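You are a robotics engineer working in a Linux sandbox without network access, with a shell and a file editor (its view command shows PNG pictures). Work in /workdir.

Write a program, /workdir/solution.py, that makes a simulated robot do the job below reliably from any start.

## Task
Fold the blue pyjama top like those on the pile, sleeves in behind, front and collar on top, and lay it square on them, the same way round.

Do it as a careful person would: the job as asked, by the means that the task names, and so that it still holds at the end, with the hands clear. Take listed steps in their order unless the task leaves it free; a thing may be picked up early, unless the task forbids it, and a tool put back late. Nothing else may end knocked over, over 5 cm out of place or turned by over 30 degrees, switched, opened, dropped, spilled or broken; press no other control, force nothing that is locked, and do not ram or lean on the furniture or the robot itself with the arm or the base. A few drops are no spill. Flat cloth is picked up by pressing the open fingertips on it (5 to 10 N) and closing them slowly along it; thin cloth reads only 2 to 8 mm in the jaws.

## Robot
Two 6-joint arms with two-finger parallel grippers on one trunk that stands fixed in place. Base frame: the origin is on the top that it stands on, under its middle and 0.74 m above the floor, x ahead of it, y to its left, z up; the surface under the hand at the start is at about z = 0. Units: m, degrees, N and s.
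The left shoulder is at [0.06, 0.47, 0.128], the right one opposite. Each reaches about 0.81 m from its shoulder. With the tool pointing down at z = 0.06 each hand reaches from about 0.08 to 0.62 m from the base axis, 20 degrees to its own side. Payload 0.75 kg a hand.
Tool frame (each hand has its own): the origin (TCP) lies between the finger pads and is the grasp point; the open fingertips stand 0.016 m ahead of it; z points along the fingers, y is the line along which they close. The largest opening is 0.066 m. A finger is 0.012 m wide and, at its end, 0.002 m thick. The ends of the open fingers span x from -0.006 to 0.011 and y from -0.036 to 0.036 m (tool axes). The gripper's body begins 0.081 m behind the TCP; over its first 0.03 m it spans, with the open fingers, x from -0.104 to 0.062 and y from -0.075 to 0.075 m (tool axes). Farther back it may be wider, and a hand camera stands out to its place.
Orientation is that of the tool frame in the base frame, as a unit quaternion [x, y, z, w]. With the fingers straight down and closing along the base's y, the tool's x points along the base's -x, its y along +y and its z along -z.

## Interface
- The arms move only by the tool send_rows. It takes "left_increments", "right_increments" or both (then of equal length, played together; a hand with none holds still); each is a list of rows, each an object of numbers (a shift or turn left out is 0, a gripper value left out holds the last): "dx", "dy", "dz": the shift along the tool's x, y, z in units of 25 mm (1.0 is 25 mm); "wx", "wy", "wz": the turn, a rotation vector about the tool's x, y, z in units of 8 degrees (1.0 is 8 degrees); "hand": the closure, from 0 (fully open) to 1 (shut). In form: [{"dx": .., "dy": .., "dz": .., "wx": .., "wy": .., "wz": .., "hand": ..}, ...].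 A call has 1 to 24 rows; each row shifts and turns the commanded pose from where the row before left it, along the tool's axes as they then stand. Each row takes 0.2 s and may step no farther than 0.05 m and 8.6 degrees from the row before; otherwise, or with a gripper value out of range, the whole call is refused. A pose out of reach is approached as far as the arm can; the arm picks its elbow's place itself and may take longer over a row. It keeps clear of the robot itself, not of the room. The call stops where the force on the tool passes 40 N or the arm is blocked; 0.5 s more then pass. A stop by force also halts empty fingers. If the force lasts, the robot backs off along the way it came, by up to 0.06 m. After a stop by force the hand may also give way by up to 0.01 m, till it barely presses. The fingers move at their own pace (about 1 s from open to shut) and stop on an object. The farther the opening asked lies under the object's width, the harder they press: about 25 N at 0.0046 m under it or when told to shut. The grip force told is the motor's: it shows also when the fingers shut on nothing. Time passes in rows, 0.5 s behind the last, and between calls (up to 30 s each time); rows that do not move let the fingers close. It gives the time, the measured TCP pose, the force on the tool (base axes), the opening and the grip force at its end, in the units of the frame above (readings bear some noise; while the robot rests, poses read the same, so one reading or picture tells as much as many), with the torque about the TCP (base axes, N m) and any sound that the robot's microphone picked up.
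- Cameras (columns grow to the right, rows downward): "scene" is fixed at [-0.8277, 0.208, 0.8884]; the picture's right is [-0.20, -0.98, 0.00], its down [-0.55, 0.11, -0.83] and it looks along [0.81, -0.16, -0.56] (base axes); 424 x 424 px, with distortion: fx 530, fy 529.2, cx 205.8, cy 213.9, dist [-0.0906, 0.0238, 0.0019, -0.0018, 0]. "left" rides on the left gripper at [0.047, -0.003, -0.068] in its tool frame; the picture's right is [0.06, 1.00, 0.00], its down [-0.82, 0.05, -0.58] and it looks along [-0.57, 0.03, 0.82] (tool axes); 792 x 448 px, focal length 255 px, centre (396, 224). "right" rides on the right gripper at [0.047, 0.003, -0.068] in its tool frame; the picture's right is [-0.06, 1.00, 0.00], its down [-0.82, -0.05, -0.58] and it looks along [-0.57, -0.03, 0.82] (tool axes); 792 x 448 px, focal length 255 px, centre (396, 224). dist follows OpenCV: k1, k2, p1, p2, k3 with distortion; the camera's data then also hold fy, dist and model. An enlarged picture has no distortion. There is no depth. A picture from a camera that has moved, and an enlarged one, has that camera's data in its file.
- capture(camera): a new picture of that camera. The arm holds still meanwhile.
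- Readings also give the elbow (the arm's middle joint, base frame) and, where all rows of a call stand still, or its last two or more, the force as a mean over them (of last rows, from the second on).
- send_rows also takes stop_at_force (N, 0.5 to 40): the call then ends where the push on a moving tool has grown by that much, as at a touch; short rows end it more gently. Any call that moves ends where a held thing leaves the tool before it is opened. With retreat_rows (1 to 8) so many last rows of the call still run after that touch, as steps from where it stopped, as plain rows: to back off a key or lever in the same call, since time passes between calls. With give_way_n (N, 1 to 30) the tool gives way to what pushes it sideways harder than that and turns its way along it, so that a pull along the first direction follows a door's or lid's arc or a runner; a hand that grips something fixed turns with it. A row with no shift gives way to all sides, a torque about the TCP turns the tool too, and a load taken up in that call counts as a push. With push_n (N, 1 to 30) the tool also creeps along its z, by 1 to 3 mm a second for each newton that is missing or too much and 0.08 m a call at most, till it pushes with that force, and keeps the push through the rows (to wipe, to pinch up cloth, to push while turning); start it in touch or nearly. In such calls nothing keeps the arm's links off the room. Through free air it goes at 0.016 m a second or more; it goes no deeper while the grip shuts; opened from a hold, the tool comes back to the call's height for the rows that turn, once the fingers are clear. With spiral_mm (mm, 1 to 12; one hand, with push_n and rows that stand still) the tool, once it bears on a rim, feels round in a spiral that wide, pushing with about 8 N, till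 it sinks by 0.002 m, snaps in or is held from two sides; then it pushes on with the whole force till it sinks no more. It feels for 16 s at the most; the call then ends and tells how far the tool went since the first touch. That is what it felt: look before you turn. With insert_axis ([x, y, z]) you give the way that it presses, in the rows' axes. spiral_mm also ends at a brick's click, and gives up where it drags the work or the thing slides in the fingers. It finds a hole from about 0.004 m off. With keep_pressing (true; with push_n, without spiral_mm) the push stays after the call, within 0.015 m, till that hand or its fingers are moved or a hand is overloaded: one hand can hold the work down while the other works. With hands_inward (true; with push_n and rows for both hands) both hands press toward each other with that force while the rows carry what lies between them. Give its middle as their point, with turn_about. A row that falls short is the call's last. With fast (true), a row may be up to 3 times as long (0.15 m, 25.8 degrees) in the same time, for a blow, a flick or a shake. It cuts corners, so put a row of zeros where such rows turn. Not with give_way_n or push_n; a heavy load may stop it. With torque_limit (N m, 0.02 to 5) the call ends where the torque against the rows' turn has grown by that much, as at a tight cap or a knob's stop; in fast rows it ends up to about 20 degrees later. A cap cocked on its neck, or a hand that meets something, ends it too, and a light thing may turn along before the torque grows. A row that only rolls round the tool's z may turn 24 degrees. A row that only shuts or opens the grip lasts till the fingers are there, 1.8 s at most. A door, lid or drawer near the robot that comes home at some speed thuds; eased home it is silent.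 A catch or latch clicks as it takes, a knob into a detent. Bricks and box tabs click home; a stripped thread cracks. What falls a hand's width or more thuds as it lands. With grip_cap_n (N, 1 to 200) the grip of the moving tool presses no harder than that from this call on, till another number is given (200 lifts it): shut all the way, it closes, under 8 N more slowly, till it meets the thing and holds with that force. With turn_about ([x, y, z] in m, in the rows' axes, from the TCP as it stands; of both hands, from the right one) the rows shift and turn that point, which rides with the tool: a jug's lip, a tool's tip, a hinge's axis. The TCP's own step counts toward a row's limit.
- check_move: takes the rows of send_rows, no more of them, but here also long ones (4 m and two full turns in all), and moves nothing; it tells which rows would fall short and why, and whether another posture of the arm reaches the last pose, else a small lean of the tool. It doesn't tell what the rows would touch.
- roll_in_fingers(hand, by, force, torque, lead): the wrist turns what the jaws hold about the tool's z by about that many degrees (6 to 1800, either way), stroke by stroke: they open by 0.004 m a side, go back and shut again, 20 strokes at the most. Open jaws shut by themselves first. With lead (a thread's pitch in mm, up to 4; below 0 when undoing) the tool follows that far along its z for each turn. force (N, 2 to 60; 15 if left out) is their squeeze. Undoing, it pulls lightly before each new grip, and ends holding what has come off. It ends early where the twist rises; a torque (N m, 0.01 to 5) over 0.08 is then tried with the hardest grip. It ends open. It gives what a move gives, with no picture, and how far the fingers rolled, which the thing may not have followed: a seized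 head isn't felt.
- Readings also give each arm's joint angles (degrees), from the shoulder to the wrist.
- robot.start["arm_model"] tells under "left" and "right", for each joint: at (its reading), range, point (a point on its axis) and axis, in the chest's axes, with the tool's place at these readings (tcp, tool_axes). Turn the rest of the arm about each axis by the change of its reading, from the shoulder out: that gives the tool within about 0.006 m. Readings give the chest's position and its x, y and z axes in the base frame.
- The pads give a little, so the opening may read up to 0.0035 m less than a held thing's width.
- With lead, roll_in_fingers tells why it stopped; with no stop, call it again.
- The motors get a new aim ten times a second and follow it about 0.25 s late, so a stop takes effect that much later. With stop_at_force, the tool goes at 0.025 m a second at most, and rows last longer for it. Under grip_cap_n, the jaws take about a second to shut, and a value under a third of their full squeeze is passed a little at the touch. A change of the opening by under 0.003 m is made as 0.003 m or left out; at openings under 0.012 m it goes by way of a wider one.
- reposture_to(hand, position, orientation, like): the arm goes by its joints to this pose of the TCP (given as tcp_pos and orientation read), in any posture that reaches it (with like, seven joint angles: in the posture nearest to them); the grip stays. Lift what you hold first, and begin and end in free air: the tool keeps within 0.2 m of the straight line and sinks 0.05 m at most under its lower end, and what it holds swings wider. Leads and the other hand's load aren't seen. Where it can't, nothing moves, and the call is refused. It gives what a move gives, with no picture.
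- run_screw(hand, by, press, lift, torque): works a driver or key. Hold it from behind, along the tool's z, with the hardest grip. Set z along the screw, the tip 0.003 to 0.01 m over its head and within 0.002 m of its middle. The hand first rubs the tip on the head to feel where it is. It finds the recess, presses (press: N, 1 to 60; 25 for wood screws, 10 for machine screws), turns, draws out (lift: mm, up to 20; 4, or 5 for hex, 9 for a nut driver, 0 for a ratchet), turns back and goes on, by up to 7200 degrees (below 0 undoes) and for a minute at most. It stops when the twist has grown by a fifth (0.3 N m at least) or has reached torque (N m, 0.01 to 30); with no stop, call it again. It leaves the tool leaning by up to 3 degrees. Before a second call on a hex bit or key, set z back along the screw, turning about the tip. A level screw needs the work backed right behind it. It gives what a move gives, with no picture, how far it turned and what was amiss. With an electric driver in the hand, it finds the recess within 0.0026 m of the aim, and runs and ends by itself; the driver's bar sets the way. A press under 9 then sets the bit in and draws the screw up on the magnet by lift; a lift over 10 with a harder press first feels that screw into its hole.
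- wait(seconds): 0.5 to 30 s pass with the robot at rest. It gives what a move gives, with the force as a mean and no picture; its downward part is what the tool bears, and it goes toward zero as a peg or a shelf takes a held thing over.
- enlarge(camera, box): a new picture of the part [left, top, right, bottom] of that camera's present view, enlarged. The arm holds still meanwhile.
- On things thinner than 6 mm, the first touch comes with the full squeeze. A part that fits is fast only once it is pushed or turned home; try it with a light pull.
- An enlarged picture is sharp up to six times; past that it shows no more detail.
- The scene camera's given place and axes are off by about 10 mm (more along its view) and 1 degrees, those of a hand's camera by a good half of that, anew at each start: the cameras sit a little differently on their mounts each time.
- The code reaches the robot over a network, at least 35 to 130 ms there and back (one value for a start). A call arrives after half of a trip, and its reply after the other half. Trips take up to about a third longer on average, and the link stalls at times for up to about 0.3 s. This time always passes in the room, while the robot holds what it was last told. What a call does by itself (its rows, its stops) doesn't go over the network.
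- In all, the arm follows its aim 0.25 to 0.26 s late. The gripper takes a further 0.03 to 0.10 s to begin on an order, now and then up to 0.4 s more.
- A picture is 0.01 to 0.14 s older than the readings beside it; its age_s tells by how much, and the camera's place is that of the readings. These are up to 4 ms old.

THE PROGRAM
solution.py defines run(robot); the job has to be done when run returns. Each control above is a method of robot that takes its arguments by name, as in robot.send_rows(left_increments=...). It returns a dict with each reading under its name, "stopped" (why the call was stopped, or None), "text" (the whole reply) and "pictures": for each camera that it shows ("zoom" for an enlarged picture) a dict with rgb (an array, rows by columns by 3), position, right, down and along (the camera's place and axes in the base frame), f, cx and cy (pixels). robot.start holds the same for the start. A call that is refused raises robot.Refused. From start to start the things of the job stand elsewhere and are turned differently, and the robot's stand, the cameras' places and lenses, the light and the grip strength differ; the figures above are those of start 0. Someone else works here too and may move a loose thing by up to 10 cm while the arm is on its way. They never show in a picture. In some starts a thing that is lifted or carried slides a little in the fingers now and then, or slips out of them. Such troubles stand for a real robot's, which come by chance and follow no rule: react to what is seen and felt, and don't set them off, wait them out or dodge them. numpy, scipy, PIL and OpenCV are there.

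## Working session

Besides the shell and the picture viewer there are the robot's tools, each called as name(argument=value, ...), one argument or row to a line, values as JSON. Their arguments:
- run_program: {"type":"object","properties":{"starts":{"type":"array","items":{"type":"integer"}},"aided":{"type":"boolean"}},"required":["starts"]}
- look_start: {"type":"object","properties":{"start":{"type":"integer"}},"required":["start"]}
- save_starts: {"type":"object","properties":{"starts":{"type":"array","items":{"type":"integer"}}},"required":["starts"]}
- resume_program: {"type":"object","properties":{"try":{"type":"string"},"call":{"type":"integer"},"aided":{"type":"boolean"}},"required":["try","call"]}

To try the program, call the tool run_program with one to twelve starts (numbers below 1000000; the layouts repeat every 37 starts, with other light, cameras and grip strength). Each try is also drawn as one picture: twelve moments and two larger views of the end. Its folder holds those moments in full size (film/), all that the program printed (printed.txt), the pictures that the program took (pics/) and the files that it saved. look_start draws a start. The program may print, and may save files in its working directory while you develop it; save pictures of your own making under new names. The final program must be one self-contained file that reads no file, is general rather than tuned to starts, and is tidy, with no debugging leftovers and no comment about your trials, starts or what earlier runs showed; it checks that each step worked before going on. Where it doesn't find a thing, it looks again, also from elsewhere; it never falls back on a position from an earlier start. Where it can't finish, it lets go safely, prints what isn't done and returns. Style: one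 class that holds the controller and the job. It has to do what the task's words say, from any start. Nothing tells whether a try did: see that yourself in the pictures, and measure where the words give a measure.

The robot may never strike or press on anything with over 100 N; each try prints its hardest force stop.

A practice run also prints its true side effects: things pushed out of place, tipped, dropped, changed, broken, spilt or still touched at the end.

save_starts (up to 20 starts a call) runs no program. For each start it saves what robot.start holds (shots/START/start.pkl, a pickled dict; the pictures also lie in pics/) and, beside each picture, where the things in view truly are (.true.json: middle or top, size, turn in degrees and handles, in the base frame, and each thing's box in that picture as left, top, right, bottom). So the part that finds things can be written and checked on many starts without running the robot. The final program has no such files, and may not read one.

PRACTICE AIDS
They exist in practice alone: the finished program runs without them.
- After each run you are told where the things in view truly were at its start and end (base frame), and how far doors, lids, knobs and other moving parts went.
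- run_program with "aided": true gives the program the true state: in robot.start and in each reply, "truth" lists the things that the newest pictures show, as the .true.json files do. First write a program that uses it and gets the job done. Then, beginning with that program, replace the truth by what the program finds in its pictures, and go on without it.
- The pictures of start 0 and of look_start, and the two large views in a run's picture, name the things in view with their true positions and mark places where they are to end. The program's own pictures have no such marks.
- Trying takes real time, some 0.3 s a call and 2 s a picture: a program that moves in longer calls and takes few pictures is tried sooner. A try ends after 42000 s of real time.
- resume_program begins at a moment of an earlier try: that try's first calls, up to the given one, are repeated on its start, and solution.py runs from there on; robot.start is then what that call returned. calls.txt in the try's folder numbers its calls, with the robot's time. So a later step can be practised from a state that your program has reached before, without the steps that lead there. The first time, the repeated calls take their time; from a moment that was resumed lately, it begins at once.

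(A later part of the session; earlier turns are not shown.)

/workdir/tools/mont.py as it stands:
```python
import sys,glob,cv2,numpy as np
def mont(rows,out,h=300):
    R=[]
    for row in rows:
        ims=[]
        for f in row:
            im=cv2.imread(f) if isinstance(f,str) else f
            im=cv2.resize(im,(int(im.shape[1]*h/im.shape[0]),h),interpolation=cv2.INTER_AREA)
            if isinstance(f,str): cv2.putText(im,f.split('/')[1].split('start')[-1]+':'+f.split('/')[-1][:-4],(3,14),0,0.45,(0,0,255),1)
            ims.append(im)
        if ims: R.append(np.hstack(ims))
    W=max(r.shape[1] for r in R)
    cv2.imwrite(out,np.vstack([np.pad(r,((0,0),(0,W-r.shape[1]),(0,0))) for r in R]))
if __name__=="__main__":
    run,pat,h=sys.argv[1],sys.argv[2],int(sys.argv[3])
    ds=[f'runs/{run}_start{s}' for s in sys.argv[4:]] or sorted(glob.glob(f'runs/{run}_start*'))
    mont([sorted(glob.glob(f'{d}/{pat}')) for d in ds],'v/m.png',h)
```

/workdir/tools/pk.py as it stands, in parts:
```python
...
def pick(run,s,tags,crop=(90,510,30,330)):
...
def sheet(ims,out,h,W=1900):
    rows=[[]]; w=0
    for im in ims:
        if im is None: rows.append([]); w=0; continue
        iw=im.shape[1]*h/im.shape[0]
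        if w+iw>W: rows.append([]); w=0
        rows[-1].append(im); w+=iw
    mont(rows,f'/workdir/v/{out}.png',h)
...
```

View /workdir/v/a.png

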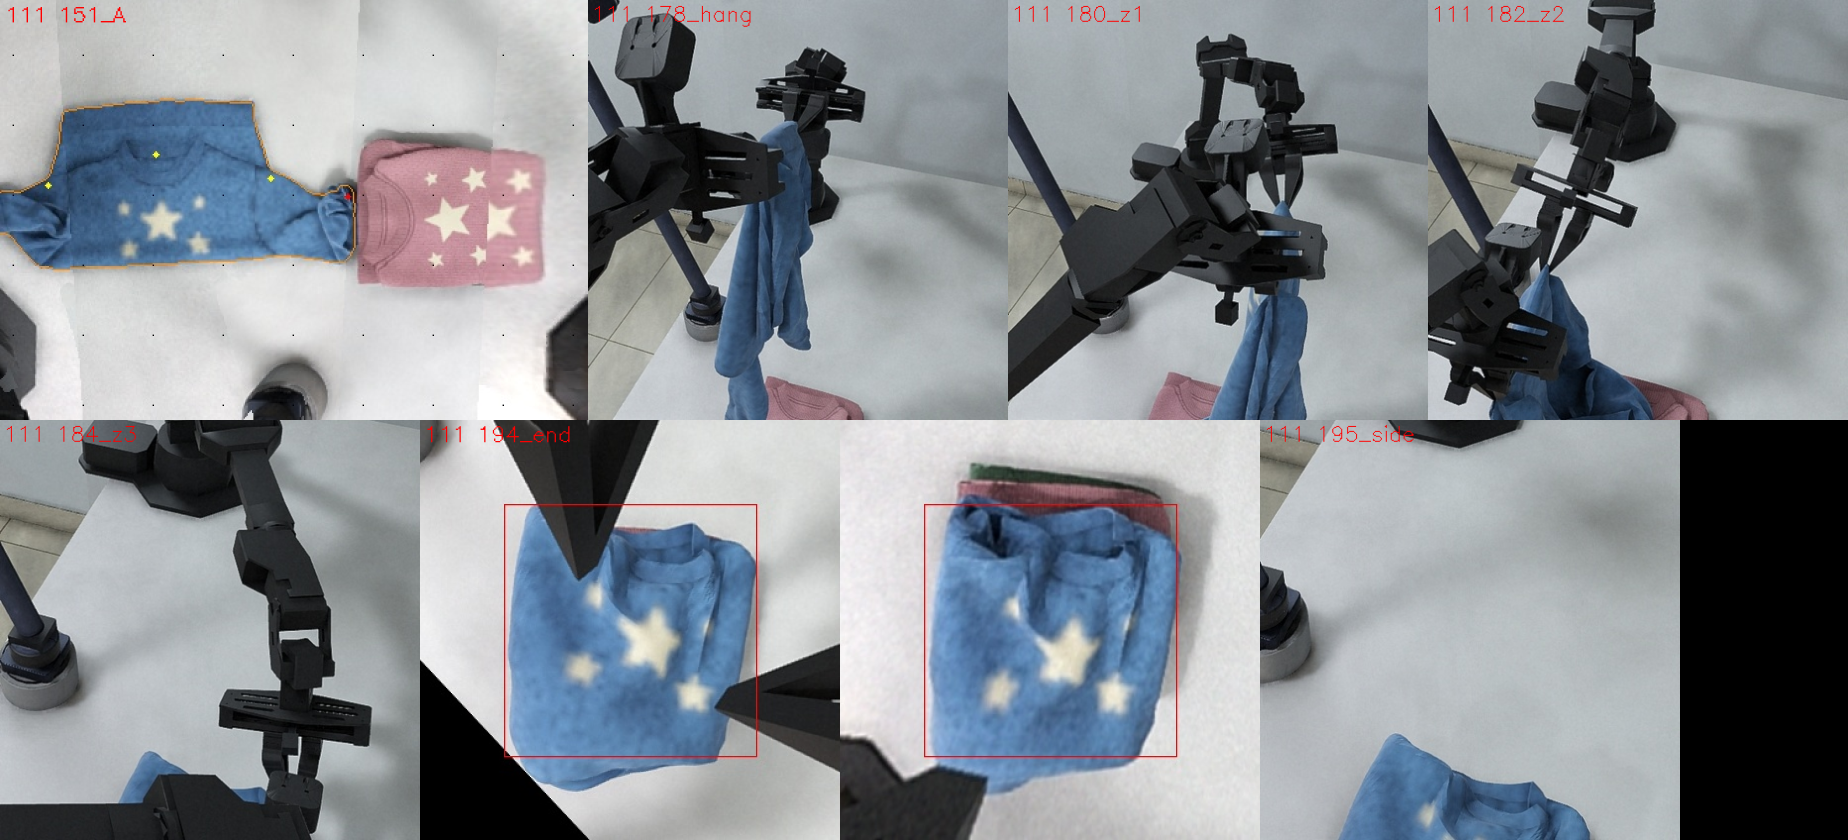

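```bash
cd /workdir && cat src/e8.py && ls runs/011_start13 runs/015_start97 && ls runs | grep 011_
```

```text
PLAN = {11: dict(al=(0.03, 0.01), turn=0, zig=1), 13: dict(al=(0.06, 0.03), turn=90, zig=1), 7: dict(al=None, turn=90, zig=1), 32: dict(al=(0.025, 0.0), turn=90, zig=0),
        30: dict(al=(0.04, 0.02), turn=90, zig=1, tilt=0.04), 25: dict(al=(0.04, 0.02), turn=0, zig=1, far=0.05, op=0.03), 15: dict(al=(0.04, 0.02), turn=45, zig=1, op=0.06, F=9),
        3: dict(al=(0.04, 0.02), turn=0, zig=1, tilt=0.04), 16: dict(al=(0.04, 0.02), turn=90, zig=1, op=0.03), 6: dict(al=(0.09, 0.03), turn=90, zig=1, beta=0),
        23: dict(al=(0.04, 0.02), turn=90, zig=2, beta=45), 19: dict(al=None, turn=0, zig=0)}
def experiment(f):
    V = PLAN[f.number()]
    f.calibrate(); f.show("cal"); print(V, f.pile)
    sg = 1 if f.pile[1] > 0 else -1
    y0 = -sg * 0.045
    f.top("heap", f.blue()["centre"], False)
    T = f.blue(); oc = np.array(T["own_corners"]); cs = dict(zip(SIDES, sorted([oc[0], oc[1]], key=lambda p: -p[1])))
    ax = unit((cs["left"] - cs["right"])[:2])
    ok = f.pinch({h: f.pinch_pose(h, cs[h][:2] - SIGN[h] * 0.012 * ax, heading(-SIGN[h] * ax), 20) for h in SIDES}); f.show(f"cuffs {ok}")
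    def both(x, z, w, lean=30): return {h: f.facing(h, [x, y0 + SIGN[h] * w, z], lean) for h in SIDES}
    def inward(h): return -90 * SIGN[h]
    def cells(m): return MAP[garment(m)]
    W = 0.385
    if sg > 0:
        f.move(f.lifted(SIDES, 0.06), both(0.3, 0.25, 0.16), both(0.33, 0.44, 0.3, 50), both(0.25, 0.38, W, 30), step=0.045)
        f.move(both(0.21, 0.29, W, 5), both(0.32, 0.16, W, 10), both(0.42, 0.09, W - 0.01), both(0.40, 0.09, W - 0.12), step=0.04)
    else:
        f.move(f.lifted(SIDES, 0.06), both(0.3, 0.25, 0.16), both(0.38, 0.44, 0.3, 50), both(0.50, 0.40, W, 40), step=0.045)
        f.move(both(0.49, 0.29, W), both(0.37, 0.16, W), both(0.215, 0.09, W - 0.01, 0), both(0.23, 0.09, W - 0.14, 10), step=0.04)
    f.release(SIDES, 0.066)
    def body(tag):
        P = cells(f.top(tag, (0.32, y0), False)); T = f.blue(); sh = np.array(T["own_corners"])[2:, :2]; sh = sh[np.argsort(-sh[:, 1])]
        mid = sh.mean(0); c = P[np.abs(P[:, 1] - mid[1]) < 0.11]
        rows = [c[np.abs(c[:, 1] - y) < 0.0011][:, 0] for y in np.unique(c[:, 1])]; ys = np.unique(c[:, 1])
        lo, hi = np.polyfit(ys, [r.min() for r in rows], 1), np.polyfit(ys, [r.max() for r in rows], 1)
        hem, fold = (lo, hi) if sg > 0 else (hi, lo); u = -sg * unit([1, -fold[0]]); o = np.array([np.polyval(fold, mid[1]), mid[1]]); v = np.array([-u[1], u[0]]) * -sg
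        Q = np.c_[(P - o) @ u, (P - o) @ v]; L = abs(np.polyval(hem, mid[1]) - o[0]); b = Q[(Q[:, 0] > L - 0.035) & (Q[:, 0] < L - 0.015) & (np.abs(Q[:, 1]) < 0.17)][:, 1]
        print(tag, "origin", o, "u", u, "len", round(L, 3), "neck", round((np.array(T["neck"][:2]) - o) @ u, 3), "shoulders", (sh - o) @ u, (sh - o) @ v, "hem v", b.min(), b.max())
        return o, u, v, L, dict(zip(SIDES, sh)), Q
    o, u, v, L, sh, Q = body("L")
    if V["al"]:
        lift, over = V["al"]; shift = 0.205 - 0.052 - np.mean([(sh[h] - o) @ u for h in SIDES]); shift = shift + (L - 0.205); print("shift", shift)
        spots = {}
        for h in SIDES:
            vv = (sh[h] - o) @ v + SIGN[h] * 0.018; col = Q[np.abs(Q[:, 1] - vv) < 0.004][:, 0]
            spots[h] = o + vv * v + (min(col.max(), (sh[h] - o) @ u) - 0.016) * u
        P = {h: f.pinch_pose(h, spots[h], heading(-SIGN[h] * v), 25, 0.0, (0,)) for h in SIDES}
        ok = f.pinch(P, 0.035); f.show(f"tips {ok}")
        def al(du, z): return {h: f.nearest(h, at(spots[h] + du * u + SIGN[h] * 0.004 * v, 0.016 + z), P[h][1]) for h in SIDES}
        f.move(al(0.0, lift), al(shift + over, lift), al(shift + over, min(lift, 0.035)), al(shift, 0.012), step=0.025); f.release(SIDES, 0.035)
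        o, u, v, L, sh, Q = body("A")
    s = sg * v; top = np.mean([(sh[h] - o) @ u for h in SIDES]) + 0.02
    ends = dict(fold=0.018, collar=min(top - 0.008, L - 0.02))
    near, far = ("right", "left") if sg > 0 else ("left", "right"); role = {near: "collar" if sg > 0 else "fold", far: "fold" if sg > 0 else "collar"}
    ahead = heading(-sg * u)
    R = {near: tool(ahead, 38 if V["turn"] else 30), far: tool(ahead + 180, 8) if V["turn"] else tool(ahead, 0)}
    P = {h: f.touching(o + ends[role[h]] * u + 0.1 * s, R[h]) for h in SIDES}
    ok = f.pinch(P, V.get("op", 0.045), V.get("F", 6.0)); f.show(f"line {ok}")
    turn = sg * V["turn"]; c0 = o + 0.1 * u; c1 = np.array([0.33, 0.0]) if turn else np.array([0.33 if sg > 0 else 0.29, sg * (0.04 + V.get("far", 0.0))])
    def pair(c, ang, ds, du, z, tilt=0.0, beta=0.0):
        M = rot(2, ang); uu, ss = M[:2, :2] @ u, M[:2, :2] @ s; B = Rotation.from_rotvec(np.cross(UP, at(ss, 0)) * beta, degrees=True).as_matrix()
        k = np.sqrt(1 - (tilt / (ends["collar"] - ends["fold"])) ** 2)
        return {h: f.nearest(h, at(c + ds * ss + (du + (ends[role[h]] - 0.1) * k + (0.003 if role[h] == "collar" else -0.003)) * uu, z + tilt * (0.5 if role[h] == "fold" else -0.5)), B @ M @ R[h]) for h in SIDES}
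    tilt = V.get("tilt", 0.0); beta = V.get("beta", 25 if turn else 0); Lt = 0.53
    f.move(pair(c0, 0, 0.1, 0, 0.08), pair(c0, 0, 0.08, 0, 0.22), pair((c0 + c1) / 2, turn / 2, 0.03, 0, 0.4, tilt), pair(c1, turn, -0.03 - V.get('far', 0), 0.02, Lt + 0.025, tilt), step=0.04)
    f.play(f.still(SIDES, 4)); f.scene("hang", at(c1, 0.3), 0.38)
    if V["zig"] == 1: f.move(pair(c1, turn, -0.05 - V.get('far', 0), 0.04, Lt - 0.01, tilt), pair(c1, turn, 0.09, 0.05, Lt - 0.15, tilt), pair(c1, turn, 0.0, 0.02, 0.29, tilt / 2), step=0.025)
    elif V["zig"] == 2: f.move(pair(c1, turn, 0.06, 0.11, Lt, tilt), pair(c1, turn, 0.06, 0.04, Lt - 0.15, tilt), pair(c1, turn, 0.0, 0.02, 0.29, tilt / 2), step=0.025)
    else: f.move(pair(c1, turn, 0.02, 0.03, Lt - 0.03, tilt), pair(c1, turn, 0.03, 0.05, 0.33, tilt), step=0.03)
    f.scene("z1", at(c1, 0.15), 0.25)
    f.move(pair(c1, turn, -0.03, 0.0, 0.265), pair(c1, turn, -0.10, 0.0, 0.19), step=0.025); f.scene("z2", at(c1, 0.1), 0.22)
    f.move(pair(c1, turn, -0.06, 0.0, 0.15), pair(c1, turn, 0.04, 0, 0.065, 0, beta), pair(c1, turn, 0.085, 0, 0.035, 0, beta), step=0.025); f.scene("z3", at(c1, 0.05), 0.2)
    f.play(f.still(SIDES, 2), 0.55)
    f.move({h: (f.aim(h)[0] - 0.04 * f.aim(h)[1][:, 2], f.aim(h)[1]) for h in SIDES}, pair(c1, turn, 0.11, 0, 0.16))
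    f.top("end", c1, False); f.scene("end", at(c1, 0.0), 0.18)
runs/011_start13:
cal.pkl
calls.txt
film
film.png
log.txt
m078_heap.png
m091_L.png
m103_A.png
m123_end.png
pics
printed.txt
s078_heap.jpg
s091_L.jpg
s103_A.jpg
s109_hang.jpg
s111_z1.jpg
s113_z2.jpg
s115_z3.jpg
s123_end.jpg
s124_end.jpg
solution.py

runs/015_start97:
cal.pkl
calls.txt
film
film.png
log.txt
m079_heap.png
m119_heap.png
m133_L.png
m162_L.png
m176_A.png
pics
printed.txt
s079_heap.jpg
s119_heap.jpg
s133_L.jpg
s149_taut.jpg
s162_L.jpg
s176_A.jpg
s187_hang.jpg
s189_z1.jpg
s191_z2.jpg
s193_z3.jpg
s203_end.jpg
s204_side.jpg
solution.py
011_start11
011_start13
011_start15
011_start16
011_start19
011_start23
011_start25
011_start3
011_start30
011_start32
011_start6
011_start7
```

```bash
cd /workdir && cat > /tmp/a.py <<'E'
import sys; sys.path.insert(0,'/workdir/tools')
from pk import *
ims=[]
for s in (11,13,7,30,15,3,6,23,19,32):
    p=pick('011',s,['end*'])
    ims+=p[-1:]
ims+=pick('015',97,['end'])
sheet(ims,'a',420)
E
python3 /tmp/a.py; tail -3 runs/011_start13/log.txt | cut -c1-400; cat shots/0/*.true.json 2>/dev/null | head -50; ls shots | head -3; ls shots/0
```

```text
      truth [[0.383, 0.029, 0.002], [0.222, 0.065, 0.002], [0.281, -0.042, 0.009], [0.313, -0.075, 0.001]] [0.337, -0.091, 0.003] 0.19 0.052
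[end] #124 t=146.3 wall=1477 | l [0.341 0.321 0.368] e[ 6. -3. -3.] Fz5.7 g66.0 | r [ 0.332 -0.085  0.28 ] e[-0. -2. -1.] Fz-4.8 g66.0
      truth [[0.383, 0.029, 0.002], [0.222, 0.065, 0.002], [0.281, -0.042, 0.009], [0.313, -0.075, 0.001]] [0.337, -0.091, 0.003] 0.19 0.052
0
1
10
pics
start.pkl
```

View /workdir/v/a.png

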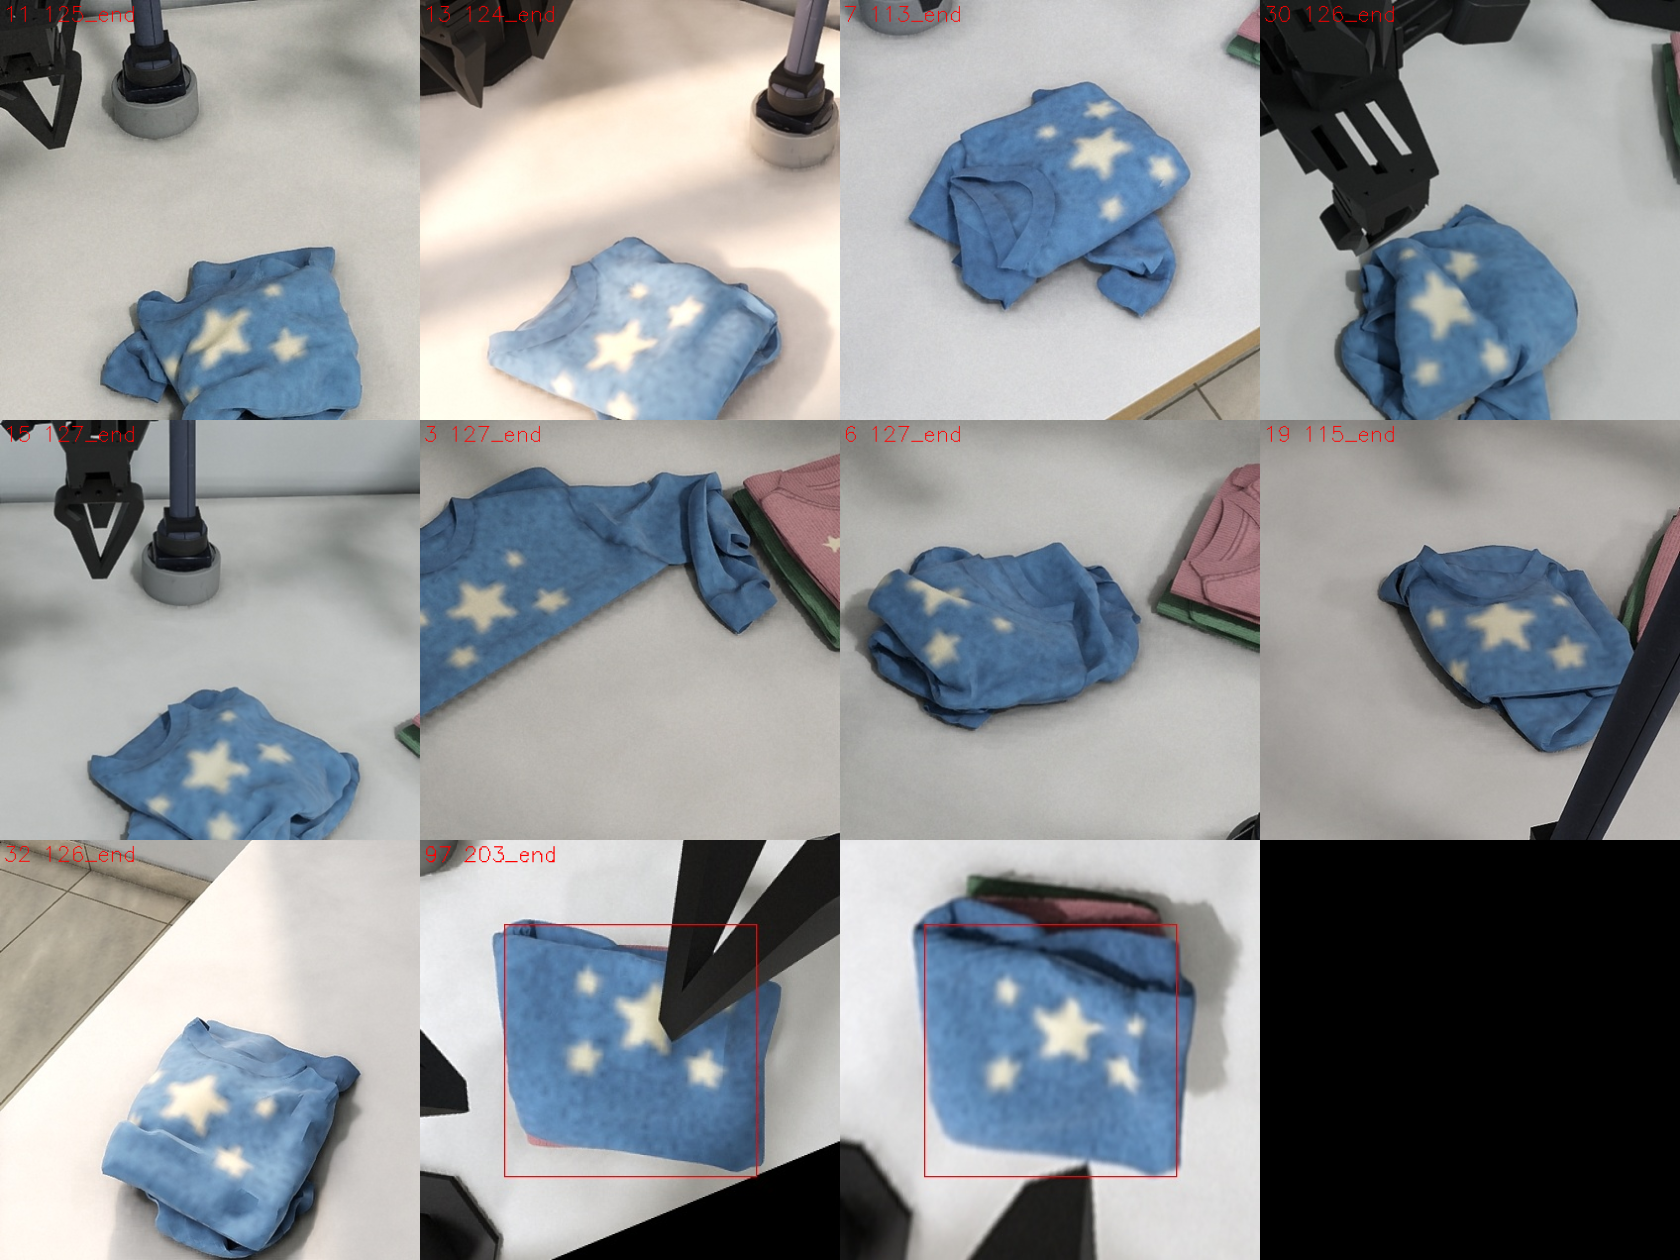

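```bash
cd /workdir && cat src/e7.py | cut -c1-330; ls runs | grep 010_; ls runs/010_start11 | tr '\n' ' '
```

```text
PLAN = {13: "g1 scoop", 21: "g1 pinch", 3: "g1 pinch", 11: "g2 scoop", 16: "g2 pinch", 32: "g3 pinch", 6: "g3 scoop", 25: "g4 scoop", 23: "g3 end", 7: "r5a pinch", 30: "r5b pinch", 50: "g2 end"}
def experiment(f):
    V, C = PLAN[f.number()].split()
    f.calibrate(); f.show("cal"); print(V, C, f.pile)
    sg = 1 if f.pile[1] > 0 else -1
    y0 = np.clip(f.pile[1] - sg * 0.35, -0.1, 0.1) if abs(f.pile[1]) < 0.35 else 0.0
    f.top("heap", f.blue()["centre"], False)
    T = f.blue(); oc = np.array(T["own_corners"]); cs = dict(zip(SIDES, sorted([oc[0], oc[1]], key=lambda p: -p[1])))
    ax = unit((cs["left"] - cs["right"])[:2])
    ok = f.pinch({h: f.pinch_pose(h, cs[h][:2] - SIGN[h] * 0.012 * ax, heading(-SIGN[h] * ax), 20) for h in SIDES}); f.show(f"cuffs {ok}")
    def both(x, z, w, lean=30): return {h: f.facing(h, [x, y0 + SIGN[h] * w, z], lean) for h in SIDES}
    def keep(R, x, z, w): return {h: f.nearest(h, [x, y0 + SIGN[h] * w, z], R[h]) for h in SIDES}
    def inward(h): return -90 * SIGN[h]
    def cells(m): return MAP[garment(m)]
    def twist(R, angle):
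        n = int(abs(angle) / 22) + 1
        f.play({h: [(f.aim(h)[0], f.aim(h)[1] @ rot(2, angle * SIGN[h] * j / n)) for j in range(1, n + 1)] for h in SIDES}, fast=True)
        return {h: R[h] @ rot(2, angle * SIGN[h]) for h in SIDES}
    def grab(tag, spots, lean=25, opening=0.04, flips=(0,), force=6.0, across=inward):
        P = {h: f.pinch_pose(h, spots[h], across(h), lean, 0.0, flips) for h in SIDES}
        ok = f.pinch(P, opening, force); f.show(f"{tag} {ok}"); return {h: P[h][1] for h in SIDES}
    def repinch(tag, spots, R):
        P = {h: f.touching(spots[h], R[h]) for h in SIDES}
        f.play(f.still(SIDES, 1), 0.2); f.move({h: (p + 0.03 * UP, A) for h, (p, A) in P.items()}); f.move({h: (p + 0.004 * UP, A) for h, (p, A) in P.items()})
        f.press(SIDES, [0.2] * 4 + [0.5, 0.75, 1], 7.0); f.show(tag)
    W = 0.385
    f.move(f.lifted(SIDES, 0.06), both(0.3, 0.25, 0.16), both(0.33, 0.46, 0.3, 50), both(0.25, 0.42, W, 40), step=0.045)
    f.move(both(0.26, 0.30, W), both(0.37, 0.17, W), both(0.50, 0.09, W - 0.01), step=0.04)
    if V.startswith("r5"):
        xh = 0.205; R = {h: tool(inward(h), 35) for h in SIDES}; wc = 0.125 if V == "r5a" else 0.09
        f.move(both(0.45, 0.09, 0.33), keep(R, 0.33, 0.1, 0.27), keep(R, xh + 0.03, 0.07, 0.17), keep(R, xh + 0.03, 0.035, wc)); f.release(SIDES, 0.066)
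        P = cells(f.top("L", (0.33, y0), False)); xh = P[np.abs(P[:, 1] - y0) < 0.05][:, 0].min()
        if V == "r5a":
            R = grab("both", {h: np.array([xh + 0.022, y0 + SIGN[h] * 0.125]) for h in SIDES}, 40, 0.055)
            f.move(keep(R, xh + 0.022, 0.055, 0.11), keep(R, xh + 0.022, 0.055, 0.07), keep(R, xh + 0.022, 0.03, 0.055), step=0.025)
            repinch("all", {h: np.array([xh + 0.022, y0 + SIGN[h] * 0.075]) for h in SIDES}, R); w = 0.078
        else:
            R = grab("both", {h: np.array([xh + 0.022, y0 + SIGN[h] * 0.095]) for h in SIDES}, 25, 0.055, (180,)); w = 0.097
        f.move(f.lifted(SIDES, 0.1), keep(R, 0.33, 0.35, w), keep(R, 0.42, 0.48, w)); 
        if V == "r5b": R = twist(R, 150)
        f.scene("hang", (0.4, y0, 0.25), 0.35)
        f.move(keep(R, 0.48, 0.44, w), keep(R, 0.46, 0.37, w), keep(R, 0.2, 0.1, w), keep(R, 0.13, 0.03, w), step=0.035); f.release(SIDES)
        f.top("F", (0.3, y0), False); f.scene("F", (0.3, y0, 0.0), 0.3)
        return
    f.move(both(0.43, 0.09, W - 0.05)); f.release(SIDES, 0.066)
    P = cells(f.top("L", (0.33, y0), False)); P = P[np.abs(P[:, 1] - y0) < 0.2]
    H = {h: P[np.argmax(-P[:, 0] + SIGN[h] * P[:, 1])] for h in SIDES}; e = unit(H["left"] - H["right"]); u = np.array([e[1], -e[0]]); half = np.linalg.norm(H["left"] - H["right"]) / 2
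    w = 0.10 if V == "g3" else half - 0.017; mid = (H["left"] + H["right"]) / 2
    R = grab("hem", {h: mid + SIGN[h] * w * e + 0.012 * u for h in SIDES}, 40 if V == "g4" else 22, 0.04, (180,) if V == "g3" and sg > 0 else (0,))
    d = sg; xn = 0.15 if d > 0 else 0.50
    f.move(f.lifted(SIDES, 0.1), keep(R, 0.33, 0.35, w), keep(R, xn + 0.25 * d, 0.62, w), step=0.045)
    if V == "g3": R = twist(R, 150 * sg)
    if V == "g4":
        R = twist(R, 0.01); w = 0.06; f.move(keep(R, xn + 0.25 * d - 0.04 * d, 0.62, w), keep(R, xn + 0.25 * d, 0.62, w))
    f.scene("hang", (0.35, y0, 0.33), 0.4)
    f.move(keep(R, xn + 0.03 * d, 0.40, w), keep(R, xn + 0.07 * d, 0.30, w), keep(R, xn + 0.33 * d, 0.07, w), keep(R, xn + 0.38 * d, 0.03, w), step=0.04); f.release(SIDES)
    P = cells(f.top("G", (0.33, y0), False)); y1 = f.blue()["neck"][1]
    w = dict(g1=0.125, g2=0.10).get(V, 0.08)
    top = {h: (d * P[np.abs(P[:, 1] - y1 - SIGN[h] * w) < 0.006][:, 0]).min() * d for h in SIDES}
    R = grab("shoulders", {h: np.array([top[h] + 0.014 * d, y1 + SIGN[h] * w]) for h in SIDES}, 35 if w < 0.09 else 25, 0.05, (180,) if sg < 0 and V in ("g1", "g2") else (0,)); R0 = R
    xs, xe = (0.13, 0.49) if sg > 0 else (0.51, 0.15)
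    f.move({h: f.nearest(h, *p) for h, p in f.lifted(SIDES, 0.1).items()}, keep(R, 0.3, 0.3, w), keep(R, xs + 0.04 * sg, 0.46, w), step=0.045)
    if V in ("g1", "g2"): R = twist(R, -sg * (110 if V == "g1" else 175))
    f.scene("hang2", (xs + 0.04 * sg, y0, 0.25), 0.35)
    f.move(keep(R, xs, 0.39, w), keep(R, xs + 0.04 * sg, 0.31, w), keep(R, xe - 0.05 * sg, 0.06, w), step=0.035)
    if V == "g1": R = twist(R, 110 * sg)
    f.move(keep(R, xe, 0.028, w)); f.release(SIDES)
    P = cells(f.top("F", (0.33, y0), False)); f.scene("F", (0.33, y0, 0.0), 0.3)
    def ends(P):
        c = sg * P[np.abs(P[:, 1] - y0) < 0.07][:, 0]; return sg * c.min(), sg * c.max()
    def tuck(tag, P, x):
        band = P[np.abs(P[:, 0] - x) < 0.015][:, 1] - y0; wide = {h: (SIGN[h] * band).max() for h in SIDES}; print(tag, x, wide)
        hands = [h for h in SIDES if wide[h] > 0.112]
        if not hands: return False
        poses = {h: f.pinch_pose(h, np.array([x, y0 + SIGN[h] * (wide[h] - 0.014)]), inward(h), 42, 0.0, (0,)) for h in hands}
        ok = f.pinch(poses, 0.04); f.show(f"{tag} {ok}")
        def at_(t, z): return {h: f.nearest(h, [x, y0 + SIGN[h] * (wide[h] - 0.014 + t * (max(0.2 - wide[h] - 0.005, 0.04) - wide[h] + 0.014)), z], poses[h][1]) for h in hands}
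        hgt = 0.022 + 0.7 * (max(wide.values()) - 0.1)
        f.move(at_(0.15, 0.8 * hgt), at_(0.5, hgt), at_(0.85, 0.85 * hgt), at_(1, 0.03), step=0.02); f.release(hands, 0.03); return True
    xh, xc = ends(P)
    if tuck("tuck shoulders", P, xc - sg * 0.085): P = cells(f.top("T1", (0.33, y0), False))
    if tuck("tuck hem", P, xh + sg * 0.02): P = cells(f.top("T2", (0.33, y0), False))
    if tuck("tuck middle", P, xh + sg * 0.19): P = cells(f.top("T3", (0.33, y0), False))
    xh, xc = ends(P); w = 0.078
    R = grab("hem2", {h: np.array([xh + 0.014 * sg, y0 + SIGN[h] * w]) for h in SIDES}, 35, 0.05, force=8)
    L = abs(xc - xh)
    f.move(keep(R, xh + 0.04 * sg, 0.1, w), keep(R, xh + 0.35 * L * sg, 0.17, w), keep(R, xh + 0.65 * L * sg, 0.17, w), keep(R, xc - 0.06 * sg, 0.09, w), keep(R, xc - 0.02 * sg, 0.045, w), step=0.03); f.release(SIDES)
    P = cells(f.top("U", (xc - 0.1 * sg, y0), False)); f.scene("U", (xc - 0.1 * sg, y0, 0.0), 0.2)
    xf, xc = ends(P); x = xc - sg * 0.05
    band = P[np.abs(P[:, 0] - x) < 0.015][:, 1] - y0; wide = {h: (SIGN[h] * band).max() for h in SIDES}
    if C == "scoop":
        R = {h: tool(inward(h), 55, 90 * SIGN[h]) for h in SIDES}
        low = {h: R[h] @ [0, -0.035 * np.sign(R[h][2, 1]), 0.018] for h in SIDES}
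        def tip(off, z): return {h: (np.array([x, y0 + SIGN[h] * (wide[h] + off), z]) - low[h], R[h]) for h in SIDES}
        f.travel(tip(0.03, 0.1), 0); f.move(tip(0.02, 0.012)); f.show("above")
        f.move(tip(0.02, -0.015), stop_at_force=4); f.show("touch")
        for h in SIDES:
            if f.state[h + "_force"][2] < 6: f.move({h: tip(0.02, -0.015)[h]}, stop_at_force=4); f.show("touch " + h)
        z = {h: f.pose(h)[0][2] + low[h][2] - 0.003 for h in SIDES}; print(z)
        f.move({h: tip(-0.035, z[h])[h] for h in SIDES}, step=0.012); f.scene("under", (x, y0, 0.0), 0.2)
        f.play(f.still(SIDES, 2), 1.0); f.show("scooped"); w = float(np.mean([abs(f.aim(h)[0][1] - y0) for h in SIDES]))
    elif C == "end":
        w = 0.075; R = grab("packet", {h: np.array([xc - sg * 0.035, y0 + SIGN[h] * w]) for h in SIDES}, 35, 0.066, force=9); x = xc - sg * 0.035
    else:
        w = float(np.mean(list(wide.values()))) - 0.012
        R = {h: tool(inward(h), 10, 90 * SIGN[h]) for h in SIDES}
        ok = f.pinch({h: f.touching(np.array([x, y0 + SIGN[h] * (wide[h] - 0.012)]), tool(inward(h), 0, 90 * SIGN[h])) for h in SIDES}, 0.066, 9); f.show(f"packet {ok}")
    f.move(f.lifted(SIDES, 0.05), keep(R, x - 0.05 * sg, 0.17, w), keep(R, x - 0.06 * sg, 0.27, w), step=0.03); f.scene("sling", (x, y0, 0.15), 0.25)
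    if C == "scoop": R = {h: tool(inward(h), 42, 90 * SIGN[h]) for h in SIDES}
    f.move(keep(R, x - 0.03 * sg, 0.2, w), keep(R, x - 0.2 * sg, 0.06, w), keep(R, x - 0.23 * sg, 0.04, w), step=0.025)
    f.play(f.still(SIDES, 2), 0.1); f.move({h: (f.aim(h)[0] + [0, SIGN[h] * 0.05, 0.01], R[h]) for h in SIDES}) if C == "scoop" else None
    f.release(SIDES, 0.06); f.top("end", (x - 0.15 * sg, y0), False); f.scene("end", (x - 0.15 * sg, y0, 0.0), 0.2)
010_start11
010_start13
010_start16
010_start21
010_start23
010_start25
010_start3
010_start30
010_start32
010_start50
010_start6
010_start7
cal.pkl calls.txt film film.png log.txt m078_heap.png m092_L.png m107_G.png m123_F.png m136_T1.png m148_T2.png m160_T3.png m172_U.png m194_end.png pics printed.txt s078_heap.jpg s092_L.jpg s097_hang.jpg s107_G.jpg s113_hang2.jpg s123_F.jpg s124_F.jpg s136_T1.jpg s148_T2.jpg s160_T3.jpg s172_U.jpg s173_U.jpg s180_under.jpg s183_sling.jpg s194_end.jpg s195_end.jpg solution.py 
```

```bash
cd /workdir && cat > /tmp/a.py <<'E'
import sys; sys.path.insert(0,'/workdir/tools')
from pk import *
ims=[]
for s in (11,13,21,3,16):
    for t in ('L','G','hang2','F','T3','U','end'):
        p=pick('010',s,[t+'#0'],crop=(120,480,30,330)); ims+=p[-1:]
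    ims.append(None)
sheet(ims,'a',235)
E
python3 /tmp/a.py
```

```text
(no output)
```

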